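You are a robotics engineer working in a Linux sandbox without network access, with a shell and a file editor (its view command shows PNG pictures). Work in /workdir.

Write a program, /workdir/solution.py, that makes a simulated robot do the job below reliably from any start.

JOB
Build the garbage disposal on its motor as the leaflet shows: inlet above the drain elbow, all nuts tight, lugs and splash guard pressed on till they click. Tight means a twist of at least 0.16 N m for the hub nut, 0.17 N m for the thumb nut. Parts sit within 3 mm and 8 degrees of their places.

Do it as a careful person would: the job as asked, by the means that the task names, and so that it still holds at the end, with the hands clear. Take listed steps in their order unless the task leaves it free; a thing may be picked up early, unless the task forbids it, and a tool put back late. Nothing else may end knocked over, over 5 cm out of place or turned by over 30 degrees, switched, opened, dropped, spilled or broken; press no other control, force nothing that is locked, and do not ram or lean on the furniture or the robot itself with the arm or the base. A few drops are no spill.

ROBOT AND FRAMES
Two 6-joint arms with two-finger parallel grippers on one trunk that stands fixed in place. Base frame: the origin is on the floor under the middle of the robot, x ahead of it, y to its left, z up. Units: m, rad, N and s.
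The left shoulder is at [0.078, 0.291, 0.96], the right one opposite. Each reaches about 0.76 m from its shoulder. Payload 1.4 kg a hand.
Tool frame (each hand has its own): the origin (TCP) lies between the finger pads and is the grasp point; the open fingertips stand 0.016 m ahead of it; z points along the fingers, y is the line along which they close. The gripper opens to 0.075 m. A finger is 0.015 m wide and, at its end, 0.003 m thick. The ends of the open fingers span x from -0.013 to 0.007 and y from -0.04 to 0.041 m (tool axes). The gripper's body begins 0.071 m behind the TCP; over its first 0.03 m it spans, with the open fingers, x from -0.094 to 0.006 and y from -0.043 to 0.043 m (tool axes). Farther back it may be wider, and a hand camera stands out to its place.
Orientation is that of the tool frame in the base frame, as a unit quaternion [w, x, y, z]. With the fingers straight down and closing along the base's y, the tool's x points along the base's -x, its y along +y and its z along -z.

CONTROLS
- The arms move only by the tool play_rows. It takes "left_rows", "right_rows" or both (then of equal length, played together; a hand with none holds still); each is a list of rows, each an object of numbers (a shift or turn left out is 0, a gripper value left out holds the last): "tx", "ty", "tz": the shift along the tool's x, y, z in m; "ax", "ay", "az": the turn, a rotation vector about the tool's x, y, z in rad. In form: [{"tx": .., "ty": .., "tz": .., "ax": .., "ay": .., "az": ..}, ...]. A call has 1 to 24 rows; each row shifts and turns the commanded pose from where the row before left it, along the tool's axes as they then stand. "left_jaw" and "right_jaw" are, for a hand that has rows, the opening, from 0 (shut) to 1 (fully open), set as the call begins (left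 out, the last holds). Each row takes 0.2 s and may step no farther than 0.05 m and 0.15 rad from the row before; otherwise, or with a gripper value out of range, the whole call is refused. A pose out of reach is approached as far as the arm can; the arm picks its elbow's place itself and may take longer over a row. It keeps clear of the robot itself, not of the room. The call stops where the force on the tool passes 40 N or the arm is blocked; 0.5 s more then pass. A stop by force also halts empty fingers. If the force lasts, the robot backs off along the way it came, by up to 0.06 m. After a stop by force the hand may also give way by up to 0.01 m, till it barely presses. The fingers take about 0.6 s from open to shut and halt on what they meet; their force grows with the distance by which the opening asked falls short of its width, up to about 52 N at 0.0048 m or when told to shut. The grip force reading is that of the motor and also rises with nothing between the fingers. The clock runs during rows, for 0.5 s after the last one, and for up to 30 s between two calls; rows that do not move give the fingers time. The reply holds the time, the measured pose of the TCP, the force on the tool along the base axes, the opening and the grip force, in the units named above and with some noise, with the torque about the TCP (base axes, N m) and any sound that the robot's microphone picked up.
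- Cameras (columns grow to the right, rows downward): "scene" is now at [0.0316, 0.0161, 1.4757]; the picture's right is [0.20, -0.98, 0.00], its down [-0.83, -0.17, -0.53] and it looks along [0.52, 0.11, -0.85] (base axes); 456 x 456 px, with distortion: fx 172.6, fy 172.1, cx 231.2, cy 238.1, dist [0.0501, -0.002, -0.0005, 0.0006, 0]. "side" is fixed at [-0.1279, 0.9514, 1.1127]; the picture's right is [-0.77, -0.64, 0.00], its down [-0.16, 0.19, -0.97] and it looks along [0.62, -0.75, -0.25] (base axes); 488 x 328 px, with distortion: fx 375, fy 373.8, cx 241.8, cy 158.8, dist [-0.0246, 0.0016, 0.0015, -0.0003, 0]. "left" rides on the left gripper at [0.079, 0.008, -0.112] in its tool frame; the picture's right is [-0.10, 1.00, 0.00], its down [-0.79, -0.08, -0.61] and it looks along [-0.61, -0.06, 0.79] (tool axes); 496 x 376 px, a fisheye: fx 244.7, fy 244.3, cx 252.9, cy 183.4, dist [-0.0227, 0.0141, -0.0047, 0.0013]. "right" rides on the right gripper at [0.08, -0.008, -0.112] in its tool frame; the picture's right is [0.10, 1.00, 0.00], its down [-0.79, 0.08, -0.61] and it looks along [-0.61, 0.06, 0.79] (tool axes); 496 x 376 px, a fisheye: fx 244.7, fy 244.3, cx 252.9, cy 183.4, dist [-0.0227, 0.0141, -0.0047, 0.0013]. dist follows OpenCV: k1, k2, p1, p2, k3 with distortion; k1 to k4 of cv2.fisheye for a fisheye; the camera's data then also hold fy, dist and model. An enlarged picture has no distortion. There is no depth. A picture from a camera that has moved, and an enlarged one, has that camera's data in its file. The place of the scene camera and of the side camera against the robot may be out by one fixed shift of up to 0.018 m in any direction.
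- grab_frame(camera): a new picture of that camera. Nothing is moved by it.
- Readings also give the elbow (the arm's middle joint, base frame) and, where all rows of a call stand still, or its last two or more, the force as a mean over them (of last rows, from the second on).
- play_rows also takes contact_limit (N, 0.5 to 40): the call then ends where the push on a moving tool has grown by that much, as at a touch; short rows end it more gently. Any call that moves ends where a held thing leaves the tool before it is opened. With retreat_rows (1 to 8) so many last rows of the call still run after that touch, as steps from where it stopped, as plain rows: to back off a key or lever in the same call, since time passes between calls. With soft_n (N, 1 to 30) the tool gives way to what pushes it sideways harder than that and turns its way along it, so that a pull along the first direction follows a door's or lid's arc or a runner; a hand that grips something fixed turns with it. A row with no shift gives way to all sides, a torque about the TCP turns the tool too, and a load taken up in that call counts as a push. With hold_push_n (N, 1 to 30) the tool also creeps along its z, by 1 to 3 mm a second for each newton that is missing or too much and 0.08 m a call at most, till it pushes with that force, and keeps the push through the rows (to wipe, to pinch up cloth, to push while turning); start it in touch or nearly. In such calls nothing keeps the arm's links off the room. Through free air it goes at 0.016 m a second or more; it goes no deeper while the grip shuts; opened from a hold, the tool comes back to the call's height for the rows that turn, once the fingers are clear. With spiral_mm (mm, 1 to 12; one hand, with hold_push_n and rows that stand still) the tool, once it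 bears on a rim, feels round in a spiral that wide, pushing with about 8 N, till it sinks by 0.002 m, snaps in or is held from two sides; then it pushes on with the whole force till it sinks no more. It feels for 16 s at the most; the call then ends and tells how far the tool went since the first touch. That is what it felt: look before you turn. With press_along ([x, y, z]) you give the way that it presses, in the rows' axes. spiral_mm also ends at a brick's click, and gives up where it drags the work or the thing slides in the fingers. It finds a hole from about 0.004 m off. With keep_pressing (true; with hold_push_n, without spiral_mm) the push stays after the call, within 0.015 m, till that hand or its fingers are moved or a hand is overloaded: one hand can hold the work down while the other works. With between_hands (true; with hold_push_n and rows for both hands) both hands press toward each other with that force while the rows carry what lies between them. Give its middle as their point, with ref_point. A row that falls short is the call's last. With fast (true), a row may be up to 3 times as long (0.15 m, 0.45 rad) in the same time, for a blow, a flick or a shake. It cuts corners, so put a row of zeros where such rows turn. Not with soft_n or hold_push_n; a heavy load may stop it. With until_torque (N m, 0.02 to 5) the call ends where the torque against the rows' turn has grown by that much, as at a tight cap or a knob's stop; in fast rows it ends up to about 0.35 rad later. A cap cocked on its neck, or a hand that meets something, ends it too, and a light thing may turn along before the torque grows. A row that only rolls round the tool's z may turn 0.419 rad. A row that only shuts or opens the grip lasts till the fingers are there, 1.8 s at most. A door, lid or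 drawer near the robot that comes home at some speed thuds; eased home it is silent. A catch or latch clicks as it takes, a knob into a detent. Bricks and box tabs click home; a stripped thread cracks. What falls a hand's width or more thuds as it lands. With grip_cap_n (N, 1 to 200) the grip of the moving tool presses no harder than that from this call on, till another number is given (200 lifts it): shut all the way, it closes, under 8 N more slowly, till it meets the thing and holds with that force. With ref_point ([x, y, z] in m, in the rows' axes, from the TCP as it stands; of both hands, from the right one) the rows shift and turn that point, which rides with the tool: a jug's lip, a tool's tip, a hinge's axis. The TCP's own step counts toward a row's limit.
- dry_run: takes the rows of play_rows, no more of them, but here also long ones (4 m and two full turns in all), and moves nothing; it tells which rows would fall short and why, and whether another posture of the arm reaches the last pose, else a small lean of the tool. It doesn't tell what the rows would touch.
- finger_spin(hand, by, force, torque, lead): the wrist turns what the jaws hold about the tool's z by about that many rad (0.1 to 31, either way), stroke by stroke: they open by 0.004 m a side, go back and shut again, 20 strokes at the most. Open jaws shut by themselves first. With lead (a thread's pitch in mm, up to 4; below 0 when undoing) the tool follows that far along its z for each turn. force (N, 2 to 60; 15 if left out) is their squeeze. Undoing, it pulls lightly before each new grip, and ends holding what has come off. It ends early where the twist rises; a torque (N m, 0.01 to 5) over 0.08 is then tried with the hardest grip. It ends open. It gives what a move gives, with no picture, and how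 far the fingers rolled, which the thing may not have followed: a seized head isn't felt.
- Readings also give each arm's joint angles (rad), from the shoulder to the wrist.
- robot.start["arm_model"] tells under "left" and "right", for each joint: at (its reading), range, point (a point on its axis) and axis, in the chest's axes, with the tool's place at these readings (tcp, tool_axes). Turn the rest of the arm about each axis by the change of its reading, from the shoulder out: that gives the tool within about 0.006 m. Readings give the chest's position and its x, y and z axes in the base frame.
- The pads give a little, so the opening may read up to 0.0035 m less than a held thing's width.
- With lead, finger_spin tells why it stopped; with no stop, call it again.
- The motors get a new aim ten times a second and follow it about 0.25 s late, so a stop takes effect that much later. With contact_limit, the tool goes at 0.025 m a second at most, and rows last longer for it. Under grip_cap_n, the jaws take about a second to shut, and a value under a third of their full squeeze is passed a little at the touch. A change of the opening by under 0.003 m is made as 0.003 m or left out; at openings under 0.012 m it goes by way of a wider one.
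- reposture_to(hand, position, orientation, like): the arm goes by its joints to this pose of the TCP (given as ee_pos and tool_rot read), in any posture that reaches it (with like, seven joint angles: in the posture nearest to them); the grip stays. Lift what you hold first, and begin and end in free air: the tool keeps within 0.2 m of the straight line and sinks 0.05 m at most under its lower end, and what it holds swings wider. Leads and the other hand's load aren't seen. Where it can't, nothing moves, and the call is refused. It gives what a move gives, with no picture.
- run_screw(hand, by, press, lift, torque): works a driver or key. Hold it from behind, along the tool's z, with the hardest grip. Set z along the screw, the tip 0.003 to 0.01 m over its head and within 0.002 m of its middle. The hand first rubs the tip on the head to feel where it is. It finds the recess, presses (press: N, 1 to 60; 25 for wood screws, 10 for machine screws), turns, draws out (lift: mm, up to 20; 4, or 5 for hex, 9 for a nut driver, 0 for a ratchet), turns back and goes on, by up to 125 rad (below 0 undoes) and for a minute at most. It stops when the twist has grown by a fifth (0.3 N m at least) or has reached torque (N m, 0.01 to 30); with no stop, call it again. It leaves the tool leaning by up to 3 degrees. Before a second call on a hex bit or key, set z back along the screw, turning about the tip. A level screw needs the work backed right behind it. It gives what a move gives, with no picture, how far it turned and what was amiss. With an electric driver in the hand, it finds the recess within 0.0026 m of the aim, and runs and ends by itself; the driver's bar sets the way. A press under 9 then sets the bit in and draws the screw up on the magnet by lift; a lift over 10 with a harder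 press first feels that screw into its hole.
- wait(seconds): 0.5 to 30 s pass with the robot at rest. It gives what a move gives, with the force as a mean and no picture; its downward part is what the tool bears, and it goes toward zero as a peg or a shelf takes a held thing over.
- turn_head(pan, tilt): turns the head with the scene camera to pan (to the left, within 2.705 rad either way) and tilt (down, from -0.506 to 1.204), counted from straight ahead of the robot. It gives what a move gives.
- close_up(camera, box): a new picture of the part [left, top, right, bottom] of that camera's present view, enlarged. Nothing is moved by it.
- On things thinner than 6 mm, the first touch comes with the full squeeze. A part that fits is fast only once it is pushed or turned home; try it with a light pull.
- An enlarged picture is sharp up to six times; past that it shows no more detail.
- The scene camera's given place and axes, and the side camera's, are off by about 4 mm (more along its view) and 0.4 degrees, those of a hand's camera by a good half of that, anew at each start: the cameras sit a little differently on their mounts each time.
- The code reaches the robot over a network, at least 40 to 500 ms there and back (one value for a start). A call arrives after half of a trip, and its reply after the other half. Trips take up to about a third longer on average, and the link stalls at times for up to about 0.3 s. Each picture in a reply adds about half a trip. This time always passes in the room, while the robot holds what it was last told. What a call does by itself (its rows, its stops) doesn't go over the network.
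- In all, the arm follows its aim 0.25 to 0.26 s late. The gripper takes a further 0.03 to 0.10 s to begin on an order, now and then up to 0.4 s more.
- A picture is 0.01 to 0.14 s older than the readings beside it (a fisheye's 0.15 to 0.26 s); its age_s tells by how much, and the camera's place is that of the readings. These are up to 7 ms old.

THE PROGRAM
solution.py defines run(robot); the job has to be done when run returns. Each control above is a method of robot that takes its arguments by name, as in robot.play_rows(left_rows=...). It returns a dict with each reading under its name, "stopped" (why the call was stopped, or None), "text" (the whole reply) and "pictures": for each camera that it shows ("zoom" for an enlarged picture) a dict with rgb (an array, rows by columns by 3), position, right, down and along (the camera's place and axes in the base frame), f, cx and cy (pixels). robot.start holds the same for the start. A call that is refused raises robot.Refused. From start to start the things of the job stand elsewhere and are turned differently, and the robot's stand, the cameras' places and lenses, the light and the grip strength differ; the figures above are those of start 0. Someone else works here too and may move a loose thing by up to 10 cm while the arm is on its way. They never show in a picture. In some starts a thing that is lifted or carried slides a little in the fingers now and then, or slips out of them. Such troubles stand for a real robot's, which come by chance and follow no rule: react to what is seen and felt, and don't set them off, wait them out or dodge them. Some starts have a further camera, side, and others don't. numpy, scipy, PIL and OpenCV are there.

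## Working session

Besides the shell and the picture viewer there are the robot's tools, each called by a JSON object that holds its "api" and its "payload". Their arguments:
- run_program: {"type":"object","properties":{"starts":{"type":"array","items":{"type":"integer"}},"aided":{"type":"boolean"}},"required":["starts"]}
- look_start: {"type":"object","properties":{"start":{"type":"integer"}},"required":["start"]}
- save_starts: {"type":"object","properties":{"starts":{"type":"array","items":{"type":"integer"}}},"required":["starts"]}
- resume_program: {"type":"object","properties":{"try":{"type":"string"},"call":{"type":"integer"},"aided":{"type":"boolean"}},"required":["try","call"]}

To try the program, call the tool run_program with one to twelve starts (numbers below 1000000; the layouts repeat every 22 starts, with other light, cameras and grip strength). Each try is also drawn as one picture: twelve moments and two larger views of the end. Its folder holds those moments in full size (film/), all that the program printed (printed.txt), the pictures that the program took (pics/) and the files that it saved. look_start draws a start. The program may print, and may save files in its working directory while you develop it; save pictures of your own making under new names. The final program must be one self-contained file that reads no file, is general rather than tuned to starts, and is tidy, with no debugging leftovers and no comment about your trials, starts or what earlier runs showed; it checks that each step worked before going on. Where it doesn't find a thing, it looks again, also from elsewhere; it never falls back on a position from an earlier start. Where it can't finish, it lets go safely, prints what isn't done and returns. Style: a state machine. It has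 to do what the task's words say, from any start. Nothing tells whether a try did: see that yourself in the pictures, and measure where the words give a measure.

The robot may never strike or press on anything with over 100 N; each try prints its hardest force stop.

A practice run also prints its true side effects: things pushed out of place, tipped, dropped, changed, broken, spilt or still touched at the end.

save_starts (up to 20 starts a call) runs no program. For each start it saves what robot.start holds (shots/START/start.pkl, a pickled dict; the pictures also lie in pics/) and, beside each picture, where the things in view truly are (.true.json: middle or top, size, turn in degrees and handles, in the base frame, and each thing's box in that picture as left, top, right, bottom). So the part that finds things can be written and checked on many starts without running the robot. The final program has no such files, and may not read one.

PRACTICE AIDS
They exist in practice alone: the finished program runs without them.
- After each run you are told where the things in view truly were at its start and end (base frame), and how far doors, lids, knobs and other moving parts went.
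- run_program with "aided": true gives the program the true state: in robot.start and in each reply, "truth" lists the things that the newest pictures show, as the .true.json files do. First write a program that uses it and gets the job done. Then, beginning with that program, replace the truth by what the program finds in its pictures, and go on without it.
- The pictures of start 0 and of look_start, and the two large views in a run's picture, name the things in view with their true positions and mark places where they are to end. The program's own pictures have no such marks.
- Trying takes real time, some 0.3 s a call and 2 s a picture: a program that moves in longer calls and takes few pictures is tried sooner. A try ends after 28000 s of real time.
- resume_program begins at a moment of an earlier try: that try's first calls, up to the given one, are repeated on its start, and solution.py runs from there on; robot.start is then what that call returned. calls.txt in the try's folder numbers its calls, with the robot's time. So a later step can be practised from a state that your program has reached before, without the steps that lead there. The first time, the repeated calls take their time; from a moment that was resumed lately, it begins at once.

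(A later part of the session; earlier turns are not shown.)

```bash
cd /workdir; cat src/f_plan.py src/h_skills.py
```

```text
# ---------------------------------------------------------------- keeping clear

def hand_points():
    """Points on the hand in the tool frame (with the fingers shut), and the side that each moves to as they open."""
    points = []
    for z in (16, 11, 5, -3, -13, -24, -34, -46, -63):
        back, front, inner, outer = (np.interp(z, FINGER[:, 0], column) for column in FINGER.T[1:])
        for x in np.linspace(back, front, 2 + int((front - back) / 9)):
            points += [(x, s * y, z, s) for s in (1, -1) for y in (inner, outer)]
    points += [(x, y, z, 0) for x in np.linspace(-94, 6, 6) for y in np.linspace(-44, 44, 5) for z in (-64, -100)]
    points += [(-44 + 34 * np.cos(a), 34 * np.sin(a), z, 0) for a in np.arange(8) * np.pi / 4 for z in (-135, -170, -200)]
    points += [(x, y, z, 0) for x in (30, 55, 72, 98) for y in (-18, 18) for z in (-106, -134)]
    points = np.array(points, float)
    return points[:, :3] * MM, np.outer(points[:, 3], (0, 0.5, 0))


HAND_POINTS, HAND_OPENING = hand_points()
LINE_OF_SIGHT = np.linspace((0.079, 0, -0.112), (0.02, 0, 0), 12)
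PLATFORM = np.array([[-0.08, -0.44, 0.80], [0.166, 0.44, 0.86]])
PLATFORM_SOLID = (Mesh(block(*(PLATFORM.T.ravel() / MM))), np.eye(4))


class Obstacles:
    """The bulk of some things, the table and the robot's platform."""

    def __init__(self, things):
        tubes = []
        for thing in things:
            t = thing.kind.tubes
            if lean_of(thing.T) > 12 * DEG:
                X = apply(thing.T, thing.kind.points)
                middle = X.mean(0)
                tubes.append([[*middle[:2], 0, norm((X - middle)[:, :2]).max(), X[:, 2].min(), X[:, 2].max()]])
            else:
                middles = apply(thing.T, np.c_[t[:, :2], t[:, 4]])
                tubes.append(np.c_[middles[:, :2], t[:, 2:4], middles[:, 2], middles[:, 2] + t[:, 5] - t[:, 4]])
        self.tubes = np.concatenate(tubes) if tubes else np.zeros((0, 6))

    def distance(self, X, most=0.04):
        """How near the points come to a thing or the platform."""
        t = self.tubes
        if X[:, 0].min() < PLATFORM[1, 0] + most:
            most = min(most, norm(np.maximum(np.maximum(PLATFORM[0] - X, X - PLATFORM[1]), 0)).min())
        lo, hi = X.min(0) - most, X.max(0) + most
        t = t[(t[:, 5] > lo[2]) & (t[:, :2] + t[:, 3:4] > lo[:2]).all(1) & (t[:, :2] - t[:, 3:4] < hi[:2]).all(1)]
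        if not len(t):
            return most
        X = X[X[:, 2] <= t[:, 5].max() + most]
        r = np.hypot(X[:, :1] - t[:, 0], X[:, 1:2] - t[:, 1])
        out = np.maximum(r - t[:, 3], np.where(t[:, 2] > 0, t[:, 2] - r, -1))
        over = np.maximum(X[:, 2:] - t[:, 5], t[:, 4] - X[:, 2:])
        d = np.hypot(np.maximum(out, 0), np.maximum(over, 0)) + np.minimum(np.maximum(out, over), 0)
        return min(d.min(), most)

    def room(self, T, gap, load=None):
        """How near the hand at T, and the points of its load in the tool frame, come to a thing or the table."""
        X = HAND_POINTS + gap * HAND_OPENING
        X = apply(T, X if load is None else np.concatenate([X, load]))
        return min(self.distance(X), X[:, 2].min() - TABLE_Z + 4 * MM)


def posture_near(arm, T):
    """Joint angles for T, or for a pose near it that is in easy reach."""
    a = arm.model.angles(T)[0]
    stretch = max(-1.0 - a[2], 0)
    a += stretch * np.array([0, -0.5, 1, -0.5, 0, 0])
    return np.clip(a, LIMITS[:, 0] + 0.03, LIMITS[:, 1] - 0.03)


def drawn_in(arm, T, radius):
    """T drawn toward the arm's base till its wrist is within the radius."""
    knuckle = (apply(T, FINGERS_DOWN @ HAND) - arm.base) * (1, 1, 0)
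    return shifted(T, knuckle * min(radius / norm(knuckle) - 1, 0))


def way_to(arm, goal, obstacles, gap):
    """The shortest of a few ways to the goal that keeps clear of the things, as a list of joint angles."""
    start = arm.T
    load = apply(arm.hold, arm.held.kind.points) if arm.held else None
    first, last = arm.angles, arm.model.angles(goal)[0]
    ends = [(T[:3, 3], obstacles.room(T, gap, load)) for T in (start, goal)]
    routes = [[first, last]]
    for z in np.arange(min(start[2, 3], goal[2, 3]) + 0.03, 1.16, 0.03):
        high = [raised(T, max(z - T[2, 3], 0)) for T in (start, goal)]
        over = [posture_near(arm, T) for T in high]
        routes.append([first, *over, last])
        for radius in (0.27, 0.19):
            inside = [posture_near(arm, drawn_in(arm, T, radius)) for T in high]
            routes += [[first, over[0], *inside, over[1], last], [first, *inside, last]]

    def rows_needed(a, b):
        d = apart(chain(a, arm.side)[2], chain(b, arm.side)[2])
        return max(norm(d[:3]) / 0.036, norm(d[3:]) / 0.125, np.abs(a - b).max() / 0.15)

    def lack(route, enough):
        worst = 0
        for a, b in zip(route, route[1:]):
            for share in np.linspace(0, 1, 2 + int(2 * rows_needed(a, b)))[1:]:
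                T = arm.model.true_pose(a + share * (b - a))
                wanted = min(0.022, *(room - 1.5 * MM + 0.25 * norm(T[:3, 3] - p) for p, room in ends))
                worst = max(worst, wanted - obstacles.room(T, gap, load))
                if worst >= enough:
                    return worst
        return worst

    routes.sort(key=lambda route: sum(map(rows_needed, route, route[1:])))
    best, least = None, 0.012
    for route in routes:
        missing = lack(route, least)
        if missing < least:
            best, least = route, missing
        if least <= 0:
            break
    if best is None:
        raise Setback('no clear way for the %s arm' % arm.name)
    postures = []
    for a, b in zip(best, best[1:]):
        if np.abs(a - b).max() > 1e-4:
            postures += list(np.linspace(a, b, 1 + int(np.ceil(rows_needed(a, b))))[1:])
    return postures or [last]


# ---------------------------------------------------------------- choosing grips

def awkwardness(arm, T, gap, rise, obstacles, spare=4 * MM):
    """What speaks against having the hand at T, and up to rise above it; infinite where it can't be."""
    a, left = arm.model.angles(T)
    if left > spare:
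        left = min(left, arm.spare(raised(T, rise)))
    if left <= spare:
        return np.inf
    room = min(obstacles.room(raised(T, h), gap) for h in (0, 0.4 * rise, rise))
    if room < 1.5 * MM:
        return np.inf
    view = obstacles.distance(apply(raised(T, rise / 2), LINE_OF_SIGHT))
    return (2 * np.exp((spare - left) / 0.008) + 3 * np.exp((1.5 * MM - room) / 0.004)
            + 4 * np.clip(1 - view / 0.016, 0, 1) + 0.12 * a[5] ** 2 + 0.5 * a[4] ** 2)


class Transfer:
    """Which arm takes a thing by which grip and opening, and to which pose."""

    def __init__(self, arm, grip, goal, cost):
        self.arm, self.grip, self.goal, self.cost = arm, grip, goal, cost


class Planner:
    """Weighs the ways to take one thing from place to place among the others."""

    def __init__(self, arms, thing, things):
        self.arms, self.thing = arms, thing
        self.obstacles = Obstacles([t for t in things if t is not thing])
        self.known = {}

    def rate(self, arm, T, gap, rise, spare):
        key = (arm.name, gap, rise, spare, (np.round(T[:3], 4) + 0.0).tobytes())
            self.known[key] = awkwardness(arm, T, gap, rise, self.obstacles, spare)

    def best(self, source, goals, rise=0.02, tilt=10 * DEG, fussy=1.0, exact=False):
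        """The best transfer from the source pose to one of the goals, or None."""
        kind, best = self.thing.kind, None
        for arm in self.arms:
            if max(norm((T[:3, 3] - arm.base)[:2]) for T in (source, goals[0])) > 0.7 + kind.radius:
                continue
            for grip in kind.grips:
                cost = fussy * abs(grip.tilt - tilt)
                if best and cost > best.cost:
                    continue
                cost += self.rate(arm, source @ grip.T, grip.width + 0.014, kind.height - grip.floor + 0.02, 3 * MM)
                for goal in goals:
                    if cost < (best.cost if best else np.inf):
                        total = cost + self.rate(arm, goal @ grip.T, grip.width + 0.006, rise, (8 if exact else 3) * MM)
                        if total < (best.cost if best else np.inf):
                            best = Transfer(arm, grip, goal, total)
        return best


def turns(T, period):
    """T and its like poses; with no period, T at many headings."""
    return [T @ flat(0, 0, 0, a) for a in np.arange(0, 2 * np.pi - 1e-6, period or 15 * DEG)]


# ---------------------------------------------------------------- handling things

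class Seat:
    """Where a part goes: on which thing, at which pose in that thing's frame, and how far above it the fit begins."""

    def __init__(self, name, on, at, entry, period=0, yaw=0):
        self.name, self.on, self.period = name, on, period * DEG
        self.T = flat(*(np.array(at) * MM), yaw * DEG)
        self.entry = entry * MM


class Bench:
    """The arms, what is known of the things, and the basic ways to move them."""

    def __init__(self, robot):
        self.robot = robot
        self.arms = [Arm(robot, name) for name in SIDES]
        self.things = []

    def named(self, name):
        return [t for t in self.things if t.name == name]

    @property
    def motor(self):
        return self.named('motor')[0]

    def others(self, *left_out):
        return [t for t in self.things if t not in left_out]

    # ---- getting about

    def travel(self, arm, goal, gap=None):
        """Takes the hand to the goal through free air."""
        obstacles = Obstacles(self.others(arm.held))
        postures = way_to(arm, goal, obstacles, max(gap or 0, arm.gap))
        done = arm.follow(postures, 0.048, gap, after=1, learn=0.5)
        note('travel', arm.name, len(postures), goal, apart(goal, arm.T))  #DBG
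        if not done:
            raise Setback('the %s arm was stopped on its way' % arm.name)

    def park(self, arm):
        away = arm.side * 0.6
        home = pose(arm.base + 0.17 * heading(away) + 0.04 * UP, tool_axes(away))
        if norm(arm.T[:3, 3] - home[:3, 3]) > 0.03:
            self.travel(arm, home)

    def make_way(self, arm):
        for other in self.arms:
            if other is not arm:
                self.park(other)

    # ---- seeing with the hand

    def near_solids(self, arm, thing):
        """What may hide a thing from the hand's camera."""
        solids = [t.solid for t in self.others(thing, arm.held) if norm((t.at - thing.at)[:2]) < 0.2]
        return solids + arm.own_solids() + ([(arm.held.mesh, arm.load)] if arm.held not in (None, thing) else [])

    def sight(self, arm, thing):
        """The pose of a loose thing as this hand's camera sees it."""
        kind = thing.kind
        view = arm.close_view(apply(thing.T, kind.mesh.middle), kind.mesh.radius + 0.012)
        cov = carried(arm.model.doubt(arm.angles), arm.T[:3, 3], thing.at) + spread((3, 3, 0), (0, 0, 4))
        yaws = np.arange(-0.5, 0.5, 8 * DEG / kind.period) * kind.period if 0 < kind.period < 1.1 else (0,)
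        fit = locate(view, kind.mesh, thing.T, cov, self.near_solids(arm, thing), yaws)
        note('sight', thing.name, fit.score, fit.points, apart(fit.T, thing.T)); shot(view, [(kind.mesh, fit.T)], 'sight ' + thing.name, self.near_solids(arm, thing))  #DBG
        if fit.score < 0.4:
            raise Setback('the %s is not where it was' % thing.name)
        return fit.T

    def measure_hold(self, arm, shift=2.0, turn=3.0):
        """Measures how the thing sits in the fingers."""
        mesh, load, T = arm.held.mesh, arm.load, arm.T
        view = arm.close_view(apply(load, mesh.middle), mesh.radius + 0.008)
        axes = np.kron(np.eye(2), T[:3, :3])
        across = shift if arm.held.squash == 1 else 0.05
        cov = carried(axes @ spread((across, 0.4, shift), (turn / 2, turn, turn)) @ axes.T, apply(T, (0, 0, 0.01)), load[:3, 3])
        fit = locate(view, mesh, load, cov, arm.own_solids())
        note('hold', arm.held.name, fit.score, fit.points, axes.T @ apart(fit.T, load)); shot(view, [(mesh, fit.T)], 'hold ' + arm.held.name, arm.own_solids())  #DBG
        if fit.score > 0.35:
            arm.hold = inv(T) @ fit.T
        return fit.score > 0.35

    # ---- taking and leaving

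    def pick(self, arm, thing, grip, force=200.0):
        self.make_way(arm)
        opening = grip.width + 0.014
        over = thing.kind.height - grip.floor
        self.travel(arm, raised(thing.T @ grip.T, over + 0.02), max(opening, 0.036))
        arm.find_self(self.things)
        seen = self.sight(arm, thing)
        grasp = seen @ grip.T
        arm.settle(raised(grasp, over + 0.004), 0.9, gap=opening)
        note('over grasp', apart(raised(grasp, over + 0.004), arm.T))  #DBG
        arm.settle(grasp, 0)
        note('at grasp', apart(grasp, arm.T))  #DBG
        before = arm.T
        arm.jaws(0, force)
        note('gap', arm.gap, arm.reply[arm.name + '_finger_force'], apart(arm.T, before))  #DBG
        if not grip.width - 0.005 < arm.gap < grip.width + 0.004:
            arm.jaws(opening)
            arm.shift((over + 0.02) * UP)
            raise Setback('the fingers missed the %s' % thing.name)
        if thing.name == 'seal':
            thing.squash = (arm.gap + MM) / grip.width
            seen = seen @ flat(0, 0, 0, bearing((inv(seen) @ before)[:3, 1]) - np.pi / 2)
        arm.held, arm.hold = thing, inv(before) @ seen
        arm.hold[1, 3] = inv(grip.T)[1, 3]
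        arm.shift(0.025 * UP, step=0.012)

    def let_go(self, arm, opening, rise):
        thing = arm.held
        thing.T, thing.squash, arm.held = arm.load, 1.0, None
        arm.jaws(opening)
        arm.shift(rise * UP, step=0.015)

    def put_down(self, arm, goal, grip):
        thing = arm.held
        self.travel(arm, raised(goal, 0.02) @ inv(arm.hold))
        self.measure_hold(arm)
        arm.settle(raised(goal, 0.006) @ inv(arm.hold))
        arm.jiggle(raised(goal, 0.006) @ inv(arm.hold), raised(goal, -0.004) @ inv(arm.hold))
        self.let_go(arm, grip.width + 0.012, thing.kind.height - grip.floor + 0.02)
        thing.T = level(thing.T, TABLE_Z)
        thing.T = level(self.sight(arm, thing), TABLE_Z)

    # ---- fitting

    def assembly(self):
        """The motor with what can be seen of the fitted parts, as one mesh in the motor's frame."""
        parts = [t for t in self.things if t.fitted]
        if any(t.name == 'hopper' for t in parts):
            parts = [t for t in parts if t.name not in ('seal', 'turntable', 'lug', 'hub nut', 'grind ring')]
        return joined([(t.kind.mesh, inv(self.motor.T) @ t.T) for t in [self.motor, *parts]]), parts

    def see_assembly(self, arm, focus, hiding=(), rough=False):
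        """A view round a point of the assembly, and the change that takes known poses to the ones seen there."""
        motor, mesh = self.motor, self.assembly()[0]
        view = arm.close_view(focus, 0.095)
        others = arm.own_solids() + list(hiding) + ([(arm.held.mesh, arm.load)] if arm.held else [])
        cov = carried(arm.model.doubt(arm.angles) * 2, arm.T[:3, 3], motor.at) + spread((2, 2, 0), (0, 0, 1))
        mesh.middle, mesh.radius = apply(inv(motor.T), focus), 0.06
        fit = locate(view, mesh, motor.T, cov, others, tries=2)
        note('assembly', fit.score, fit.points, apart(fit.T @ pose(mesh.middle), motor.T @ pose(mesh.middle))); shot(view, [(mesh, fit.T)] + ([(arm.held.mesh, arm.load)] if arm.held else []), 'assembly', arm.own_solids())  #DBG
        if fit.score < 0.35:
            raise Setback('the motor is not where it was')
        return view, fit.T @ inv(motor.T)

    def see_seat(self, arm, seat, goal):
        """The pose in which the held part is to end, as the hand's camera sees it."""
        top = goal[:3, 3] + (seat.entry - 0.015) * UP
        view, change = self.see_assembly(arm, (top + np.r_[self.motor.at[:2], top[2]]) / 2)
        target = change @ goal
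        if seat.period == 0:
            target = target @ flat(0, 0, 0, yaw_of(inv(target) @ arm.load))
        return target

    def line_up(self, arm, seat, goal, height, tries=6):
        for attempt in range(tries + 1):
            target = raised(self.see_seat(arm, seat, goal), height)
            miss = apart(target, arm.load)
            note('miss', miss)  #DBG
            if attempt == tries or (norm(miss[:2]) < (0.35 + 0.05 * attempt) * MM and abs(miss[2]) < 2 * MM
                                    and norm(miss[3:]) < 0.8 * DEG):
                return raised(target, -height)
            arm.settle(target @ inv(arm.hold), 0.9 if attempt == 0 else 0.5)
            note('   left', apart(target, arm.load))  #DBG

    def sink(self, arm, target, height):
        """Lowers the held part toward a height over its target; tells how high it then is."""
        arm.jiggle(raised(target, arm.load[2, 3] - target[2, 3]) @ inv(arm.hold), raised(target, height) @ inv(arm.hold))
        note('  sink to', height * 1e3, apart(arm.load, target), arm.reply[arm.name + '_force'])  #DBG
        return arm.load[2, 3] - target[2, 3]
```

```bash
cd /workdir; cat dev/harness.py dev/x1.py dev/tail.py dev/lib.py dev/lay.py dev/fake.py; echo ------; cat dev/x2.py dev/x3.py
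```

```text
# ================================================================ development harness
import pickle, json, os, sys, time, glob, traceback
np.set_printoptions(precision=2, suppress=True, linewidth=200)
CFG = json.load(open('/workdir/dev/cfg.json'))
LOG = open('log.txt', 'w', buffering=1)
CLOCK = {'t': 0.0, 'n': 0, 'real': time.time(), 'truth': None}
def _fmt(x):
    if isinstance(x, np.ndarray) and x.shape == (6,): return '[' + ' '.join('%.1f' % v for v in x[:3] * 1e3) + ' | ' + ' '.join('%.1f' % v for v in x[3:] / DEG) + ']'
    if isinstance(x, np.ndarray) and x.shape == (4, 4): return '(%.1f %.1f %.1f y%.0f l%.1f)' % (*(x[:3, 3] * 1e3), yaw_of(x) / DEG, lean_of(x) / DEG)
    if isinstance(x, np.ndarray) and x.ndim == 1 and len(x) <= 3: return '[' + ' '.join('%.1f' % v for v in x * 1e3) + ']'
    if isinstance(x, (float, np.floating)): return '%.3g' % x
    return str(x)
def note(*a): print('%d %.0f' % (CLOCK['n'], CLOCK['t']), *map(_fmt, a), file=LOG)
def shot(view, items, tag, others=()):
    im = (255 * (view.rgb[..., ::-1] / 255.) ** .6).astype(np.uint8)
    for n, (m, T) in enumerate(items):
        try: X = outline(view, m, T, [it for j, it in enumerate(items) if j != n] + list(others), 250)[0]
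        except Exception: continue
        for u in view.project(apply(T, X)):
            cv2.circle(im, (int(round(u[0] * 16)), int(round(u[1] * 16))), 11, [(0, 0, 255), (0, 200, 0), (255, 255, 0), (255, 0, 255)][n % 4], -1, cv2.LINE_AA, 4)
    os.makedirs('ov', exist_ok=True)
    cv2.imwrite('ov/%04d_%s.jpg' % (CLOCK['n'], tag.replace(' ', '')), im)
    if CFG.get('keep'): pickle.dump(dict(rgb=view.rgb, T=view.T, f=view.f, c=view.c, items=[T for m, T in items], tag=tag, truth=CLOCK['truth'], others=[(next((k for k, v in MESHES.items() if v is m), 'palm' if m is PALM else 'platform' if m is PLATFORM_SOLID[0] else float(2 * (m.ends[0, 0, 1] - .0039))), T) for m, T in others]), open('ov/%04d_%s.pkl' % (CLOCK['n'], tag.replace(' ', '')), 'wb'))
class Spy:
    def __init__(s, robot): s.robot = robot; s.start = robot.start; s.Refused = robot.Refused; CLOCK['t'] = robot.start['t']; CLOCK['truth'] = robot.start.get('truth'); s.calls = open('spy.txt', 'w', buffering=1)
    def __getattr__(s, name):
        def call(**kw):
            r = getattr(s.robot, name)(**kw); CLOCK['n'] += 1; CLOCK['t'] = r.get('t', CLOCK['t'])
            if r.get('truth'): CLOCK['truth'] = r['truth']
            print(CLOCK['n'], name, {k: (len(v) if k.endswith('rows') else v) for k, v in kw.items()}, '\n   ', r['text'].replace('\n', '; '), file=s.calls)
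            if r.get('stopped'): note('STOPPED', r['stopped'][:160])
            return r
        return call
KIND = {'disposal motor': 'motor', 'shaft seal': 'seal', 'chamber gasket': 'gasket', 'disposal hopper': 'hopper', 'disposal stopper': 'stopper', 'swivel lug': 'lug'}
def tkind(t): return KIND.get(t['name'], t['name'])
def tpose(t):
    k = tkind(t); y = np.radians(t['yaw']); o = np.array({'motor': (11, 0), 'hopper': (-13.5, 0), 'mounting ring': (0, -2.5)}.get(k, (0, 0)) + (0,)) * MM
    c = np.array(t['centre']) - rot(2, y) @ o
    return flat(c[0], c[1], t['foot_top_z'][0], y + (30 * DEG if k == 'mounting ring' else 0))
def truth_of(name): return [(t['centre'], t['foot_top_z'], t['yaw'], t['tilt']) for t in CLOCK['truth'] or [] if tkind(t) == name]
class _P(pickle.Pickler):
    def persistent_id(s, o):
        if isinstance(o, Spy): return ('robot',)
        if isinstance(o, type) and o.__module__ == Arm.__module__: return ('cls', o.__name__)
        if isinstance(o, Kind): return ('kind', o.name)
def checkpoint(job, tag):
    os.makedirs('ck', exist_ok=True); note('== CHECKPOINT', tag, 'real %.0f cpu %.0f' % (time.time() - CLOCK['real'], time.process_time()))
    with open('ck/%04d.pkl' % CLOCK['n'], 'wb') as f: _P(f).dump(job)
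def restore(spy):
    src, n = CFG['resume']; CLOCK['n'] = n
    class U(pickle.Unpickler):
        def persistent_load(s, k): return spy if k[0] == 'robot' else KINDS[k[1]] if k[0] == 'kind' else globals()[k[1]]
    job = U(open('/workdir/runs/%s/ck/%04d.pkl' % (src, n), 'rb')).load()
    for t in job.things: t.__dict__.setdefault('squash', 1.0)
    return job
def boot(robot):
    spy=Spy(robot)
    b=restore(spy)
    for a in b.arms:
        a.take(robot.start)
        if not hasattr(a,'aim'): a.aim,a.lead=a.read,np.zeros(6)
    if CFG.get('retruth'):
        CLOCK['n']=CFG['retruth']
        b.things=[Thing(tkind(t),tpose(t)) for t in robot.start['truth'] if tkind(t) in KINDS];note(len(b.things),[t.name for t in b.things])
    return b
def bring(b,thing,*a,**k):
    try: return bring1(b,thing,*a,**k)
    except Setback as e:
        note('SETBACK',e);b.robot.grab_frame(camera='scene');c=[t for t in CLOCK['truth'] if tkind(t)==thing.name];thing.T=tpose(min(c,key=lambda t:norm(np.array(t['centre'])-thing.at)));return bring1(b,thing,*a,**k)
def bring1(b,thing,seat,on,force=200.,tilt=10*DEG,fussy=1,period=None,drop=0):
    goals=turns(raised(on.T@seat.T,drop),seat.period if period is None else period)
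    tr=Planner(b.arms,thing,b.things).best(thing.T,goals,seat.entry+.015-drop,tilt,fussy,True);tr.goal=raised(tr.goal,-drop)
    arm=tr.arm;note('plan',thing.name,arm.name,tr.grip.tilt/DEG,tr.cost,arm.model.angles(tr.goal@tr.grip.T)[0])
    b.pick(arm,thing,tr.grip,force)
    b.travel(arm,raised(tr.goal,seat.entry+.015)@inv(arm.hold))
    b.measure_hold(arm)
    g=b.line_up(arm,seat,tr.goal,seat.entry+.004)
    b.cur=(arm,tr,g,seat);checkpoint(b,'lined '+thing.name);note('truth',truth_of(thing.name),truth_of('motor'))
    return arm,tr,g
def look(b,arm,tr):
    view,ch=b.see_assembly(arm,tr.goal[:3,3]);note('truth',truth_of(arm.held.name),apart(arm.load,ch@tr.goal))
def finish(b,arm,tr,g,thing=None,rise=.04):
    if thing is None:
        thing=arm.held
        b.let_go(arm,tr.grip.width+.006,rise)
    view,ch=b.see_assembly(arm,tr.goal[:3,3],[thing.solid])
    T=ch@tr.goal;T=T@flat(0,0,0,yaw_of(inv(T)@thing.T))
    f=locate(view,thing.kind.mesh,raised(T,.002),spread((1,1,6),(2,2,8)),arm.own_solids()+[(b.assembly()[0],ch@b.motor.T)])
    shot(view,[(thing.kind.mesh,f.T)],'done',arm.own_solids())
    note('RESULT',thing.name,f.score,apart(f.T,T),truth_of(thing.name))
    thing.T=inv(ch)@f.T;thing.fitted=True
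    checkpoint(b,'done '+thing.name)
def said(arm): note('SAID',{k:v for k,v in arm.reply.items() if not k.startswith(('left','right','chest','head','text','truth','pict')) and k!='t'})
_run = run
def run(robot):
    try: _run(robot)
    except Exception: note('CRASH', ''.join(traceback.format_exc().splitlines(True)[-7:]))
import os,pickle,glob,json,time,sys
os.environ.setdefault('OMP_NUM_THREADS','1');os.environ.setdefault('OPENBLAS_NUM_THREADS','1')
for _f in ('a_geom','b_shapes','c_vision','d_kin'): exec(compile(open(f'/workdir/src/{_f}.py').read(),_f,'exec'))
np.set_printoptions(precision=2,suppress=True,linewidth=170)
from mont import mont
def mkview(p,T=None): return View(p['rgb'],camera_pose(p) if T is None else T,p['f'],p['cx'],p['cy'])
def draw(view,items,k=2,gamma=.6,flip=False,crop=None,others=()):
    im=(255*(view.rgb[...,::-1]/255.)**gamma).astype(np.uint8)
    im=cv2.resize(im,None,fx=k,fy=k,interpolation=cv2.INTER_CUBIC)
    U=[]
    for n,(m,T) in enumerate(items):
        X=outline(view,m,T,[it for j,it in enumerate(items) if j!=n]+list(others),500)[0]
        for u in (view.project(apply(T,X))+.5)*k-.5:
            cv2.circle(im,(int(round(u[0]*16)),int(round(u[1]*16))),14,[(0,0,255),(0,255,0),(255,255,0),(255,0,255)][n%4],-1,cv2.LINE_AA,4);
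            if n==0:U.append(u)
    if crop and len(U):
        U=np.array(U);c=(U.max(0)+U.min(0))/2;h=(U.max(0)-U.min(0)).max()/2*crop
        im=cv2.getRectSubPix(im,(int(2*h),int(2*h)),tuple(map(float,c)))
    return im[::-1,::-1].copy() if flip else im
KIND={'disposal motor':'motor','shaft seal':'seal','chamber gasket':'gasket','disposal hopper':'hopper','disposal stopper':'stopper','swivel lug':'lug'}
def tkind(t): return KIND.get(t['name'],t['name'])
def tpose(t):
    k=tkind(t);y=np.radians(t['yaw']);o=np.array({'motor':(11,0),'hopper':(-13.5,0),'mounting ring':(0,-2.5)}.get(k,(0,0))+(0,))*MM
    c=np.array(t['centre'])-rot(2,y)@o
    return flat(c[0],c[1],t['foot_top_z'][0],y+(30*DEG if k=='mounting ring' else 0))
from lib import *
def layout(s):
    th={}
    for f in sorted(glob.glob(f'/workdir/shots/{s}/pics/*.true.json')):
        for t in json.load(open(f))['things']: th[(t['name'],tuple(t['centre']))]=t
    return [Thing(tkind(t),tpose(t)) for t in th.values() if tkind(t) in KINDS],[t for t in th.values() if tkind(t) not in KINDS]
AB={'motor':'M','seal':'se','turntable':'T','lug':'l','hub nut':'h','grind ring':'G','gasket':'Ga','hopper':'H','thumb nut':'t','mounting ring':'R','splash guard':'S','stopper':'st'}
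K=235
def px(p): return (int(235-K*p[1]),int(225-K*p[0]))
def plot(things,title,extra=()):
    im=np.full((232,470,3),255,np.uint8)
    for sd in(1,-1):
        for r,c in((.48,(200,255,200)),(.655,(200,200,255))): cv2.circle(im,px((.06,.3*sd)),int(r*K),c,1)
    cv2.rectangle(im,px((.166,.44)),px((0,-.44)),(220,220,220),-1)
    for t in things:
        for x,y,ri,ro,z0,z1 in t.kind.tubes: cv2.circle(im,px(apply(t.T,(x,y,0))),max(1,int(ro*K)),(0,0,200) if t.name=='motor' else (120,60,0),1,cv2.LINE_AA)
        u=px(t.at);cv2.putText(im,AB[t.name],(u[0]-5,u[1]+(4 if t.kind.radius>.03 else -4)),0,.33,(0,0,0),1)
    for e in extra:
        c=np.array(e['centre']);d=heading(e['yaw']*DEG)*e['size'][0]/2;cv2.line(im,px(c-d),px(c+d),(0,150,150),2)
    cv2.putText(im,title,(3,225),0,.5,(0,0,0),1);im[0]=im[:,0]=0
    return im
def sheet(ims,cols=4):
    while len(ims)%cols: ims.append(np.zeros_like(ims[0]))
    cv2.imwrite('/workdir/view/a.png',np.vstack([np.hstack(ims[i:i+cols]) for i in range(0,len(ims),cols)]))
if __name__=='__main__':
    ims=[]
    for s in range(22):
        th,ex=layout(s);ims.append(plot(th,'%d (%d)'%(s,len(th)),ex))
    sheet(ims)
# dry run of solution.py against a crude kinematic stand-in, to catch slips of the pen
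import runpy,pickle,json,os,sys,numpy as np
os.makedirs('/tmp/fk',exist_ok=True);os.chdir('/tmp/fk')
G=runpy.run_path('/workdir/solution.py');G=G['run'].__globals__
s=int(sys.argv[1]);st=pickle.load(open(f'/workdir/shots/{s}/start.pkl','rb'));st['truth']=json.load(open(f'/workdir/shots/{s}/pics/000_scene.true.json'))['things']
Rot=G['Rotation']
class R:
    class Refused(Exception): pass
    def __init__(s):
        s.start=st;s.r=dict(st);s.r['stopped']=None
    def play_rows(s,**k):
        for h in('left','right'):
            if h+'_rows' not in k: continue
            w,x,y,z=s.r[h+'_tool_rot'];M=Rot.from_quat([x,y,z,w]).as_matrix();p=np.array(s.r[h+'_ee_pos'])
            assert 1<=len(k[h+'_rows'])<=24
            for row in k[h+'_rows']:
                t=np.array([row.get(c,0) for c in('tx','ty','tz')]);a=np.array([row.get(c,0) for c in('ax','ay','az')])
                assert np.linalg.norm(t)<=.05*(3 if k.get('fast') else 1) and (np.linalg.norm(a)<=.15*(3 if k.get('fast') else 1) or abs(a[2])<=.419),row
                p=p+M@t;M=M@Rot.from_rotvec(a).as_matrix();s.r['t']+=.2
            q=Rot.from_matrix(M).as_quat();s.r[h+'_tool_rot']=[q[3],*q[:3]];s.r[h+'_ee_pos']=list(p)
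            if h+'_jaw' in k: s.r[h+'_finger_gap']=k[h+'_jaw']*.075 or G.get('FAKE_W',0)
        s.r['t']+=.7;return dict(s.r)
    def wait(s,**k): return dict(s.r)
    turn_head=finger_spin=wait
    def grab_frame(s,camera): return dict(text='',pictures={camera:st['pictures'][camera]})
    def close_up(s,camera,box): return dict(text='',pictures={'zoom':st['pictures'][camera]})
G['locate']=lambda v,m,T,cov,*a,**k:G['Fit'](T,G['spread'](.3,.1),.8,300)
G['refine']=lambda v,m,T,*a,**k:G['Fit'](T,G['spread'](.3,.1),.8,300)
G['shot']=lambda *a,**k:None
_p=G['Bench'].pick
def pick(b,arm,thing,grip,*a,**k): G['FAKE_W']=grip.width-.001;return _p(b,arm,thing,grip,*a,**k)
G['Bench'].pick=pick
G['run'](R())
------
def run(robot):
    spy=Spy(robot);b=restore(spy);arm=b.arms[0];arm.take(robot.start)
    arm.shift(np.array([.008,-.004,-.03]),step=.005);arm.jaws(.04);arm.shift(.07*UP);b.robot.grab_frame(camera='scene');note('end',truth_of('motor'))
    arm.move(pose((.44,.30,.97),tool_axes(.3,10*DEG)))
    rng=np.random.default_rng(0);L=[]
    for mode in range(4):
        for i in range(9):
            d=rng.normal(size=3)*1e-3*(i>0);R=arm.read[:3,:3].T
            off=[np.array([0,.004,.010]),np.array([0,.008,.02]),np.array([0,.004,.010]),np.array([0,0,.004])][mode]
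            if mode<2: seq=[off+d,-off]
            elif mode==2: seq=[off+d,0*off,-off/3,-off/3,-off/3]
            else:
                v=np.array([.004,.004,.003]);seq=[d+v,-1.8*v,1.4*v,-1.0*v,.6*v,-.2*v]
            T0=arm.read
            arm.play([np.r_[R@s,0,0,0] for s in seq]+[np.zeros(6)]*(i%2))
            note(mode,i,apart(arm.read,shifted(T0,d)))
def run(robot):
    b=boot(robot);m=b.motor;arm,tr,g,seat=b.cur;gd=b.named('splash guard')[0]
    gd.T=m.T@flat(0,0,.22)
    view,ch=b.see_assembly(arm,gd.at)
    G=Grip((15,0),0,15*DEG,20,0,75)
    T=level(ch@gd.T);T=flat(*T[:3,3],bearing(T[:3,3]-arm.base))@G.T
    b.travel(arm,raised(T,.02),.075);arm.settle(raised(T,.006),.9);arm.settle(raised(T,.006));note('over',apart(arm.T,T))
    for d in (.01,.02,.03,.04,.048,.056,.064,.072):
        arm.move(raised(T,-d),step=.006,after=3);b.robot.grab_frame(camera='scene');note('press',d,apart(arm.T,T),arm.reply.get('left_mean force'),arm.gap,truth_of('splash guard'))
        if arm.reply.get('heard') or arm.reply['stopped']: break
    b.see_assembly(arm,gd.at)
    arm.move(raised(T,.03));b.see_assembly(arm,gd.at);note(truth_of('splash guard'))
```

```bash
cd /workdir; ls runs; ls view pics start0/pics | head -60; cat dev/x_e1b.py | head -40; ls runs/027*/ ; grep -n "def run" -A45 runs/027*/solution.py | tail -90 | cut -c1-220
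```

```text
003_start1
004_start1
005_start1
006_start14
006_start18
006_start21
007_start14
008_start14
009_start14
010_start14
011_start13
011_start4
012_start14
012_start18
012_start33
013_start14
014_start14
015_start14
016_start14
017_start14
018_start14
019_start14
020_start14
021_start14
022_start14
023_start14
024_start14
025_start14
026_start14
027_start14
028_start14
029_start14
030_start14
pics:

start0/pics:
000_left.json
000_left.png
000_right.json
000_right.png
000_scene.json
000_scene.png
000_side.json
000_side.png

view:
a.png
b.png
def run(robot):
    A={h:XA(robot,h) for h in SIDES}
    for a in A.values(): a.park()
    th=robot.start['truth'];rng=np.random.default_rng(0);log=[]
    m=np.array(th[0]['centre'])
    h=min(A,key=lambda h:norm(m[:2]-arm_base(SIDES[h])[:2]));a=A[h];B=arm_base(a.side)
    def snap(tag):
        r=robot.grab_frame(camera=h);log.append(dict(tag=tag,pic=r['pictures'][h],a=a.a,T=a.T,F=a.r[h+'_force'],side=a.side))
    n=0
    while n<30:
        az=np.arctan2(*(m-B)[1::-1])+rng.uniform(-.8,.8);r=rng.uniform(.28,.62);z=rng.uniform(.83,1.03)
        p=B+r*heading(az);p[2]=z
        T=pose(p,tool_axes(az+rng.uniform(-1.7,1.7),rng.uniform(-.1,.7)))
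        if solve_arm(T,a.side)[1]<.008: continue
        if z<.96 and (norm((p-m)[:2])<.25 or norm(p[:2]-np.array(th[5]['centre'][:2]))<.2 or p[0]<.33): continue
        H=T.copy();H[2,3]=max(z,.97)
        if solve_arm(H,a.side)[1]<.004: continue
        a.swing(H)
        if z<.97: a.play([T])
        snap('a')
        if n%5==0:
            for d in ([0,.01,0],[0,-.01,0],[.01,0,0],[-.01,0,0],[0,0,.01],[0,0,-.01]):
                a.play([shifted(a.T,d)]);snap('b')
        if z<.97: a.play([H])
        n+=1
    pickle.dump((log,th),open('log.pkl','wb'))
calls.txt
ck
film
film.png
log.txt
ov
pics
printed.txt
solution.py
spy.txt
1363:def run(robot):
1364-    b=boot(robot);m=b.motor
1365-    nut=b.named('thumb nut')[2];obs=Obstacles(b.others(nut));arm=b.arms[0]
1366-    for a in STUD_ANGLES:
1367-        for tilt in (0,10,15,20,30):
1368-            g=Grip((0,0),0,tilt*DEG,15,14,24.5);lo,hi=roll_range(arm,apply(m.T,.094*heading(a*DEG)+.155*UP),g,obs,.01);note(a,tilt,hi-lo)
1369-    KINDS['thumb nut'].grips=[Grip((0,0),y*DEG,15*DEG,15,14,24.5) for y in range(0,360,15)]
1370-    arm,tr,g=bring(b,nut,Seat('thumb nut','motor',(-94,0,155),10),m)
1371-    h=b.sink(arm,g,.001);look(b,arm,tr)
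1372-    axis=g[:3,3];lo,hi=roll_range(arm,axis,tr.grip,obs,.01);mid=(lo+hi)/2;lo,hi=max(lo,mid-1.7),min(hi,mid+1.7)
1373-    y=mid+wrap(yaw_of(arm.T@inv(tr.grip.T))-mid);note('range',lo,hi,y,h)
1374-    def at(yaw,dz=0): return flat(axis[0],axis[1],axis[2]+h+dz,yaw)@tr.grip.T
1375-    def rep(tag,T,pic=True):
1376-        if pic: b.robot.grab_frame(camera='scene')
1377-        note(tag,apart(arm.T,T),'q6 %.2f gap %.1f'%(arm.angles[5],arm.gap*1e3),arm.reply['left_force'],arm.reply['left_ft_torque'],arm.reply['left_finger_force'],min(truth_of(nut.name),key=lambda t:-t[0][2])[1:] if 
1378-    def arc(a,c,dz=0): return [at(v,dz*(i>0)) for i,v in enumerate(np.linspace(a,c,2+int(abs(a-c)/.33)))][1:]
1379-    arm.move(*arc(y,lo,-.003),grip_cap_n=20,fast=True,step=.05);rep('first',at(lo));checkpoint(b,'first')
1380-    for k in range(20):
1381-        arm.move(*arc(lo,hi),gap=.036,before=1,fast=True,step=.05);rep('back',at(hi),False)
1382-        ok=arm.move(*arc(hi,lo,-.001),gap=0,before=2,grip_cap_n=20,fast=True,step=.05,until_torque=.25);rep('turn',at(lo),k%2 or not ok)
1383-        h=max(h-(hi-lo)/6.28*.001,0)
1384-        if not ok: break
1385-    b.scr=(axis,h);checkpoint(b,'spun')
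1386-    y=yaw_of(arm.T@inv(tr.grip.T));h=0
1387-    arm.settle(at(y),gap=.036);arm.jaws(0)
1388-    for k in range(8):
1389-        y-=3*DEG;arm.move(at(y),after=1);rep('tw',at(y))
1390-        if arm.reply['left_ft_torque'][2]>.55 or arm.reply['stopped']: break
1391-    finish(b,arm,tr,g)
1392-_run = run
1393:def run(robot):
1394-    try: _run(robot)
1395-    except Exception: note('CRASH', ''.join(traceback.format_exc().splitlines(True)[-7:]))
```

View /workdir/start0/pics/000_scene.png

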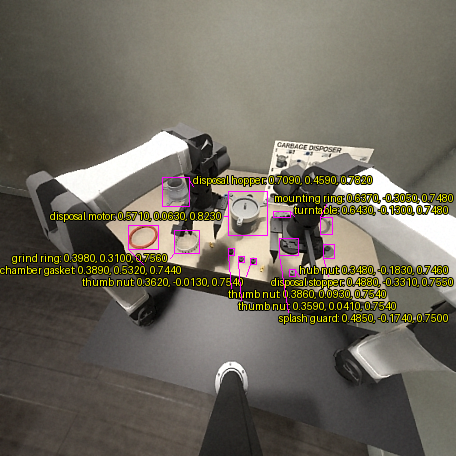

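```bash
cd /workdir; for r in 019 020 021 024 025 026 028; do echo "#### $r"; f=$(ls -d runs/${r}_*)/solution.py; n=$(grep -n "^def run" $f | tail -2 | head -1 | cut -d: -f1); sed -n "$n,\$p" $f | head -n -4 | cut -c1-260; done; grep -n "def roll_range" -A14 runs/027*/solution.py
```

```text
#### 019
def run(robot):
    b=boot(robot);m=b.motor
    arm,tr,g=bring(b,b.named('seal')[0],Seat('seal','motor',(0,0,127),35),m,5.)
    if b.sink(arm,g,.018)>.023: return
    b.sink(arm,g,-.004);look(b,arm,tr);finish(b,arm,tr,g)
    arm,tr,g=bring(b,b.named('turntable')[0],Seat('turntable','motor',(0,0,137),25),m)
    if b.sink(arm,g,.008)>.013: return
    b.sink(arm,g,-.004);look(b,arm,tr);finish(b,arm,tr,g)
    tt=b.named('turntable')[0]
    arm,tr,g=bring(b,b.named('lug')[0],Seat('lug','turntable',(33,0,4),10,180),tt)
    if b.sink(arm,g,-.003)>.008: return
    look(b,arm,tr);said(arm)
    for n in (8,16,28):
        arm.play([np.zeros(6)]*8,hold_push_n=n,press_along=list(arm.T[:3,:3].T@-UP));said(arm);note('push',n,apart(arm.load,g),arm.reply[arm.name+'_force']);look(b,arm,tr)
#### 020
def run(robot):
    b=boot(robot);m=b.motor
    tt=b.named('turntable')[0]
    for lug in b.named('lug'):
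        P=Planner(b.arms,lug,b.things)
        for arm in b.arms:
          note(arm.name,['%.1f'%P.rate(arm,lug.T@g.T,.027,.0285,.003) for g in lug.kind.grips])
          for G in turns(tt.T@flat(.033,0,.004),np.pi): note('  goal',['%.1f'%P.rate(arm,G@g.T,.019,.025,.008) for g in lug.kind.grips])
    arm,tr,g=bring(b,b.named('lug')[1],Seat('lug','turntable',(33,0,4),10,180),tt)
    if b.sink(arm,g,-.003)>.008: return
    look(b,arm,tr);said(arm)
    for n in (8,16,28):
        arm.play([np.zeros(6)]*8,hold_push_n=n,press_along=list(arm.T[:3,:3].T@-UP));said(arm);note('push',n,apart(arm.load,g),arm.reply[arm.name+'_force']);look(b,arm,tr)
    checkpoint(b,'pushed')
#### 021
def run(robot):
    b=boot(robot);m=b.motor;arm,tr,g,seat=b.cur
    for i in range(2):
        arm.play([np.zeros(6)]*2);note('still',apart(arm.load,g),arm.reply['left_force'])
    for i in range(5):
        if arm.reply['left_force'][2]<5: break
        arm.shift(.008*UP);note('up',apart(arm.load,g),arm.reply['left_force'])
    look(b,arm,tr)
    finish(b,arm,tr,g);note(truth_of('turntable'),truth_of('seal'))
    nut=b.named('hub nut')[0]
    arm,tr,g=bring(b,nut,Seat('hub nut','motor',(0,0,153),9),m,tilt=0,fussy=50)
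    b.sink(arm,g,-.001);look(b,arm,tr);checkpoint(b,'set')
    spin(b,arm,nut,by=3.14,lead=1.25,torque=.25)
    spin(b,arm,nut,by=6.28,lead=1.25,torque=.25)
    checkpoint(b,'spun')
#### 024
def run(robot):
    b=boot(robot);m=b.motor;arm,tr,g,seat=b.cur;nut=arm.held;axis,z,lo,hi=b.scr
    z-=.003
    def at(yaw,dz=0): return pose((axis[0],axis[1],z+dz),tool_axes(yaw))
    def rep(tag,T):
        b.robot.grab_frame(camera='scene');note(tag,apart(arm.T,T),'q6 %.2f gap %.1f'%(arm.angles[5],arm.gap*1e3),arm.reply['left_force'],arm.reply['left_ft_torque'],arm.reply['left_finger_force'],truth_of(nut.name)[0][1:],truth_of('turntable')[0][2],truth_of(
    y=yaw_of(arm.T@pose(R=FINGERS_DOWN))
    arm.jaws(0);rep('shut',at(y))
    for k in range(26):
        y-=(1 if k<6 else 3)*DEG
        arm.move(at(y),after=1);rep('tw %d'%k,at(y))
        if arm.reply.get('heard') or abs(arm.reply['left_ft_torque'][2])>1.6: break
#### 025
def run(robot):
    b=boot(robot);m=b.motor;arm,tr,g,seat=b.cur;nut=arm.held
    b.named('lug')[1].T=b.named('turntable')[0].T@flat(.033,0,.004)
    finish(b,arm,tr,g)
    arm,tr,g=bring(b,b.named('grind ring')[0],Seat('grind ring','motor',(0,0,127),14),m)
    if b.sink(arm,g,-.004)>.008: look(b,arm,tr);return
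    look(b,arm,tr);finish(b,arm,tr,g)
    arm,tr,g=bring(b,b.named('gasket')[0],Seat('gasket','motor',(0,0,140),19),m,force=25,drop=.019)
    b.sink(arm,g,.012);look(b,arm,tr);finish(b,arm,tr,g)
    arm,tr,g=bring(b,b.named('hopper')[0],Seat('hopper','motor',(0,0,149),16,360),m)
    if b.sink(arm,g,-.004)>.008: look(b,arm,tr);return
    look(b,arm,tr);finish(b,arm,tr,g)
#### 026
def run(robot):
    b=boot(robot);m=b.motor;arm,tr,g,seat=b.cur;nut=arm.held
    b.named('lug')[1].T=b.named('turntable')[0].T@flat(.033,0,.004)
    finish(b,arm,tr,g)
    arm,tr,g=bring(b,b.named('grind ring')[0],Seat('grind ring','motor',(0,0,127),14),m)
    if b.sink(arm,g,-.004)>.008: look(b,arm,tr);return
    look(b,arm,tr);finish(b,arm,tr,g)
    arm,tr,g=bring(b,b.named('gasket')[0],Seat('gasket','motor',(0,0,140),19),m,force=25,drop=.019)
    b.sink(arm,g,.012);look(b,arm,tr);finish(b,arm,tr,g)
    arm,tr,g=bring(b,b.named('hopper')[0],Seat('hopper','motor',(0,0,149),16,360),m)
    if b.sink(arm,g,-.004)>.008: look(b,arm,tr);return
    look(b,arm,tr);finish(b,arm,tr,g)
#### 028
def run(robot):
    b=boot(robot);m=b.motor;hop=b.named('hopper')[0]
    hop.T=m.T@flat(0,0,.149)
    for t in b.named('thumb nut'):
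        if t.fitted: t.T=m.T@flat(-.094,0,.155,yaw_of(inv(m.T)@t.T))
    arm,tr,g=bring(b,b.named('mounting ring')[0],Seat('mounting ring','motor',(0,0,211),22,120),m)
    if b.sink(arm,g,-.004)>.008: look(b,arm,tr);return
    look(b,arm,tr);finish(b,arm,tr,g)
    arm,tr,g=bring(b,b.named('splash guard')[0],Seat('splash guard','motor',(0,0,233),0),m,force=30)
    b.sink(arm,g,-.008);look(b,arm,tr)
    for d in (.018,.028,.038,.048):
        arm.move(raised(g,-d)@inv(arm.hold),step=.005,after=2);note('press',d,apart(arm.load,g),arm.reply['left_mean force'],arm.gap);look(b,arm,tr)
        if arm.reply.get('heard') or arm.reply['stopped']: break
1354:def roll_range(arm,axis,grip,obs,drop):
1355-    out=bearing(axis-arm.base)-bearing(-grip.T[:3,0])
1356-    yaws=out+np.arange(-2.3,2.31,.1);best=run_=[]
1357-    for y in yaws:
1358-        T=flat(*axis,y)@grip.T
1359-        ok=arm.spare(raised(T,drop))>.005 and arm.spare(T)>.005 and min(obs.room(T,g) for g in (grip.width-.003,grip.width+.012))>.003
1360-        run_=run_+[y] if ok else []
1361-        if len(run_)>len(best): best=run_
1362-    return (best[0],best[-1]) if best else (0,0)
1363-def run(robot):
1364-    b=boot(robot);m=b.motor
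1365-    nut=b.named('thumb nut')[2];obs=Obstacles(b.others(nut));arm=b.arms[0]
1366-    for a in STUD_ANGLES:
1367-        for tilt in (0,10,15,20,30):
1368-            g=Grip((0,0),0,tilt*DEG,15,14,24.5);lo,hi=roll_range(arm,apply(m.T,.094*heading(a*DEG)+.155*UP),g,obs,.01);note(a,tilt,hi-lo)
```

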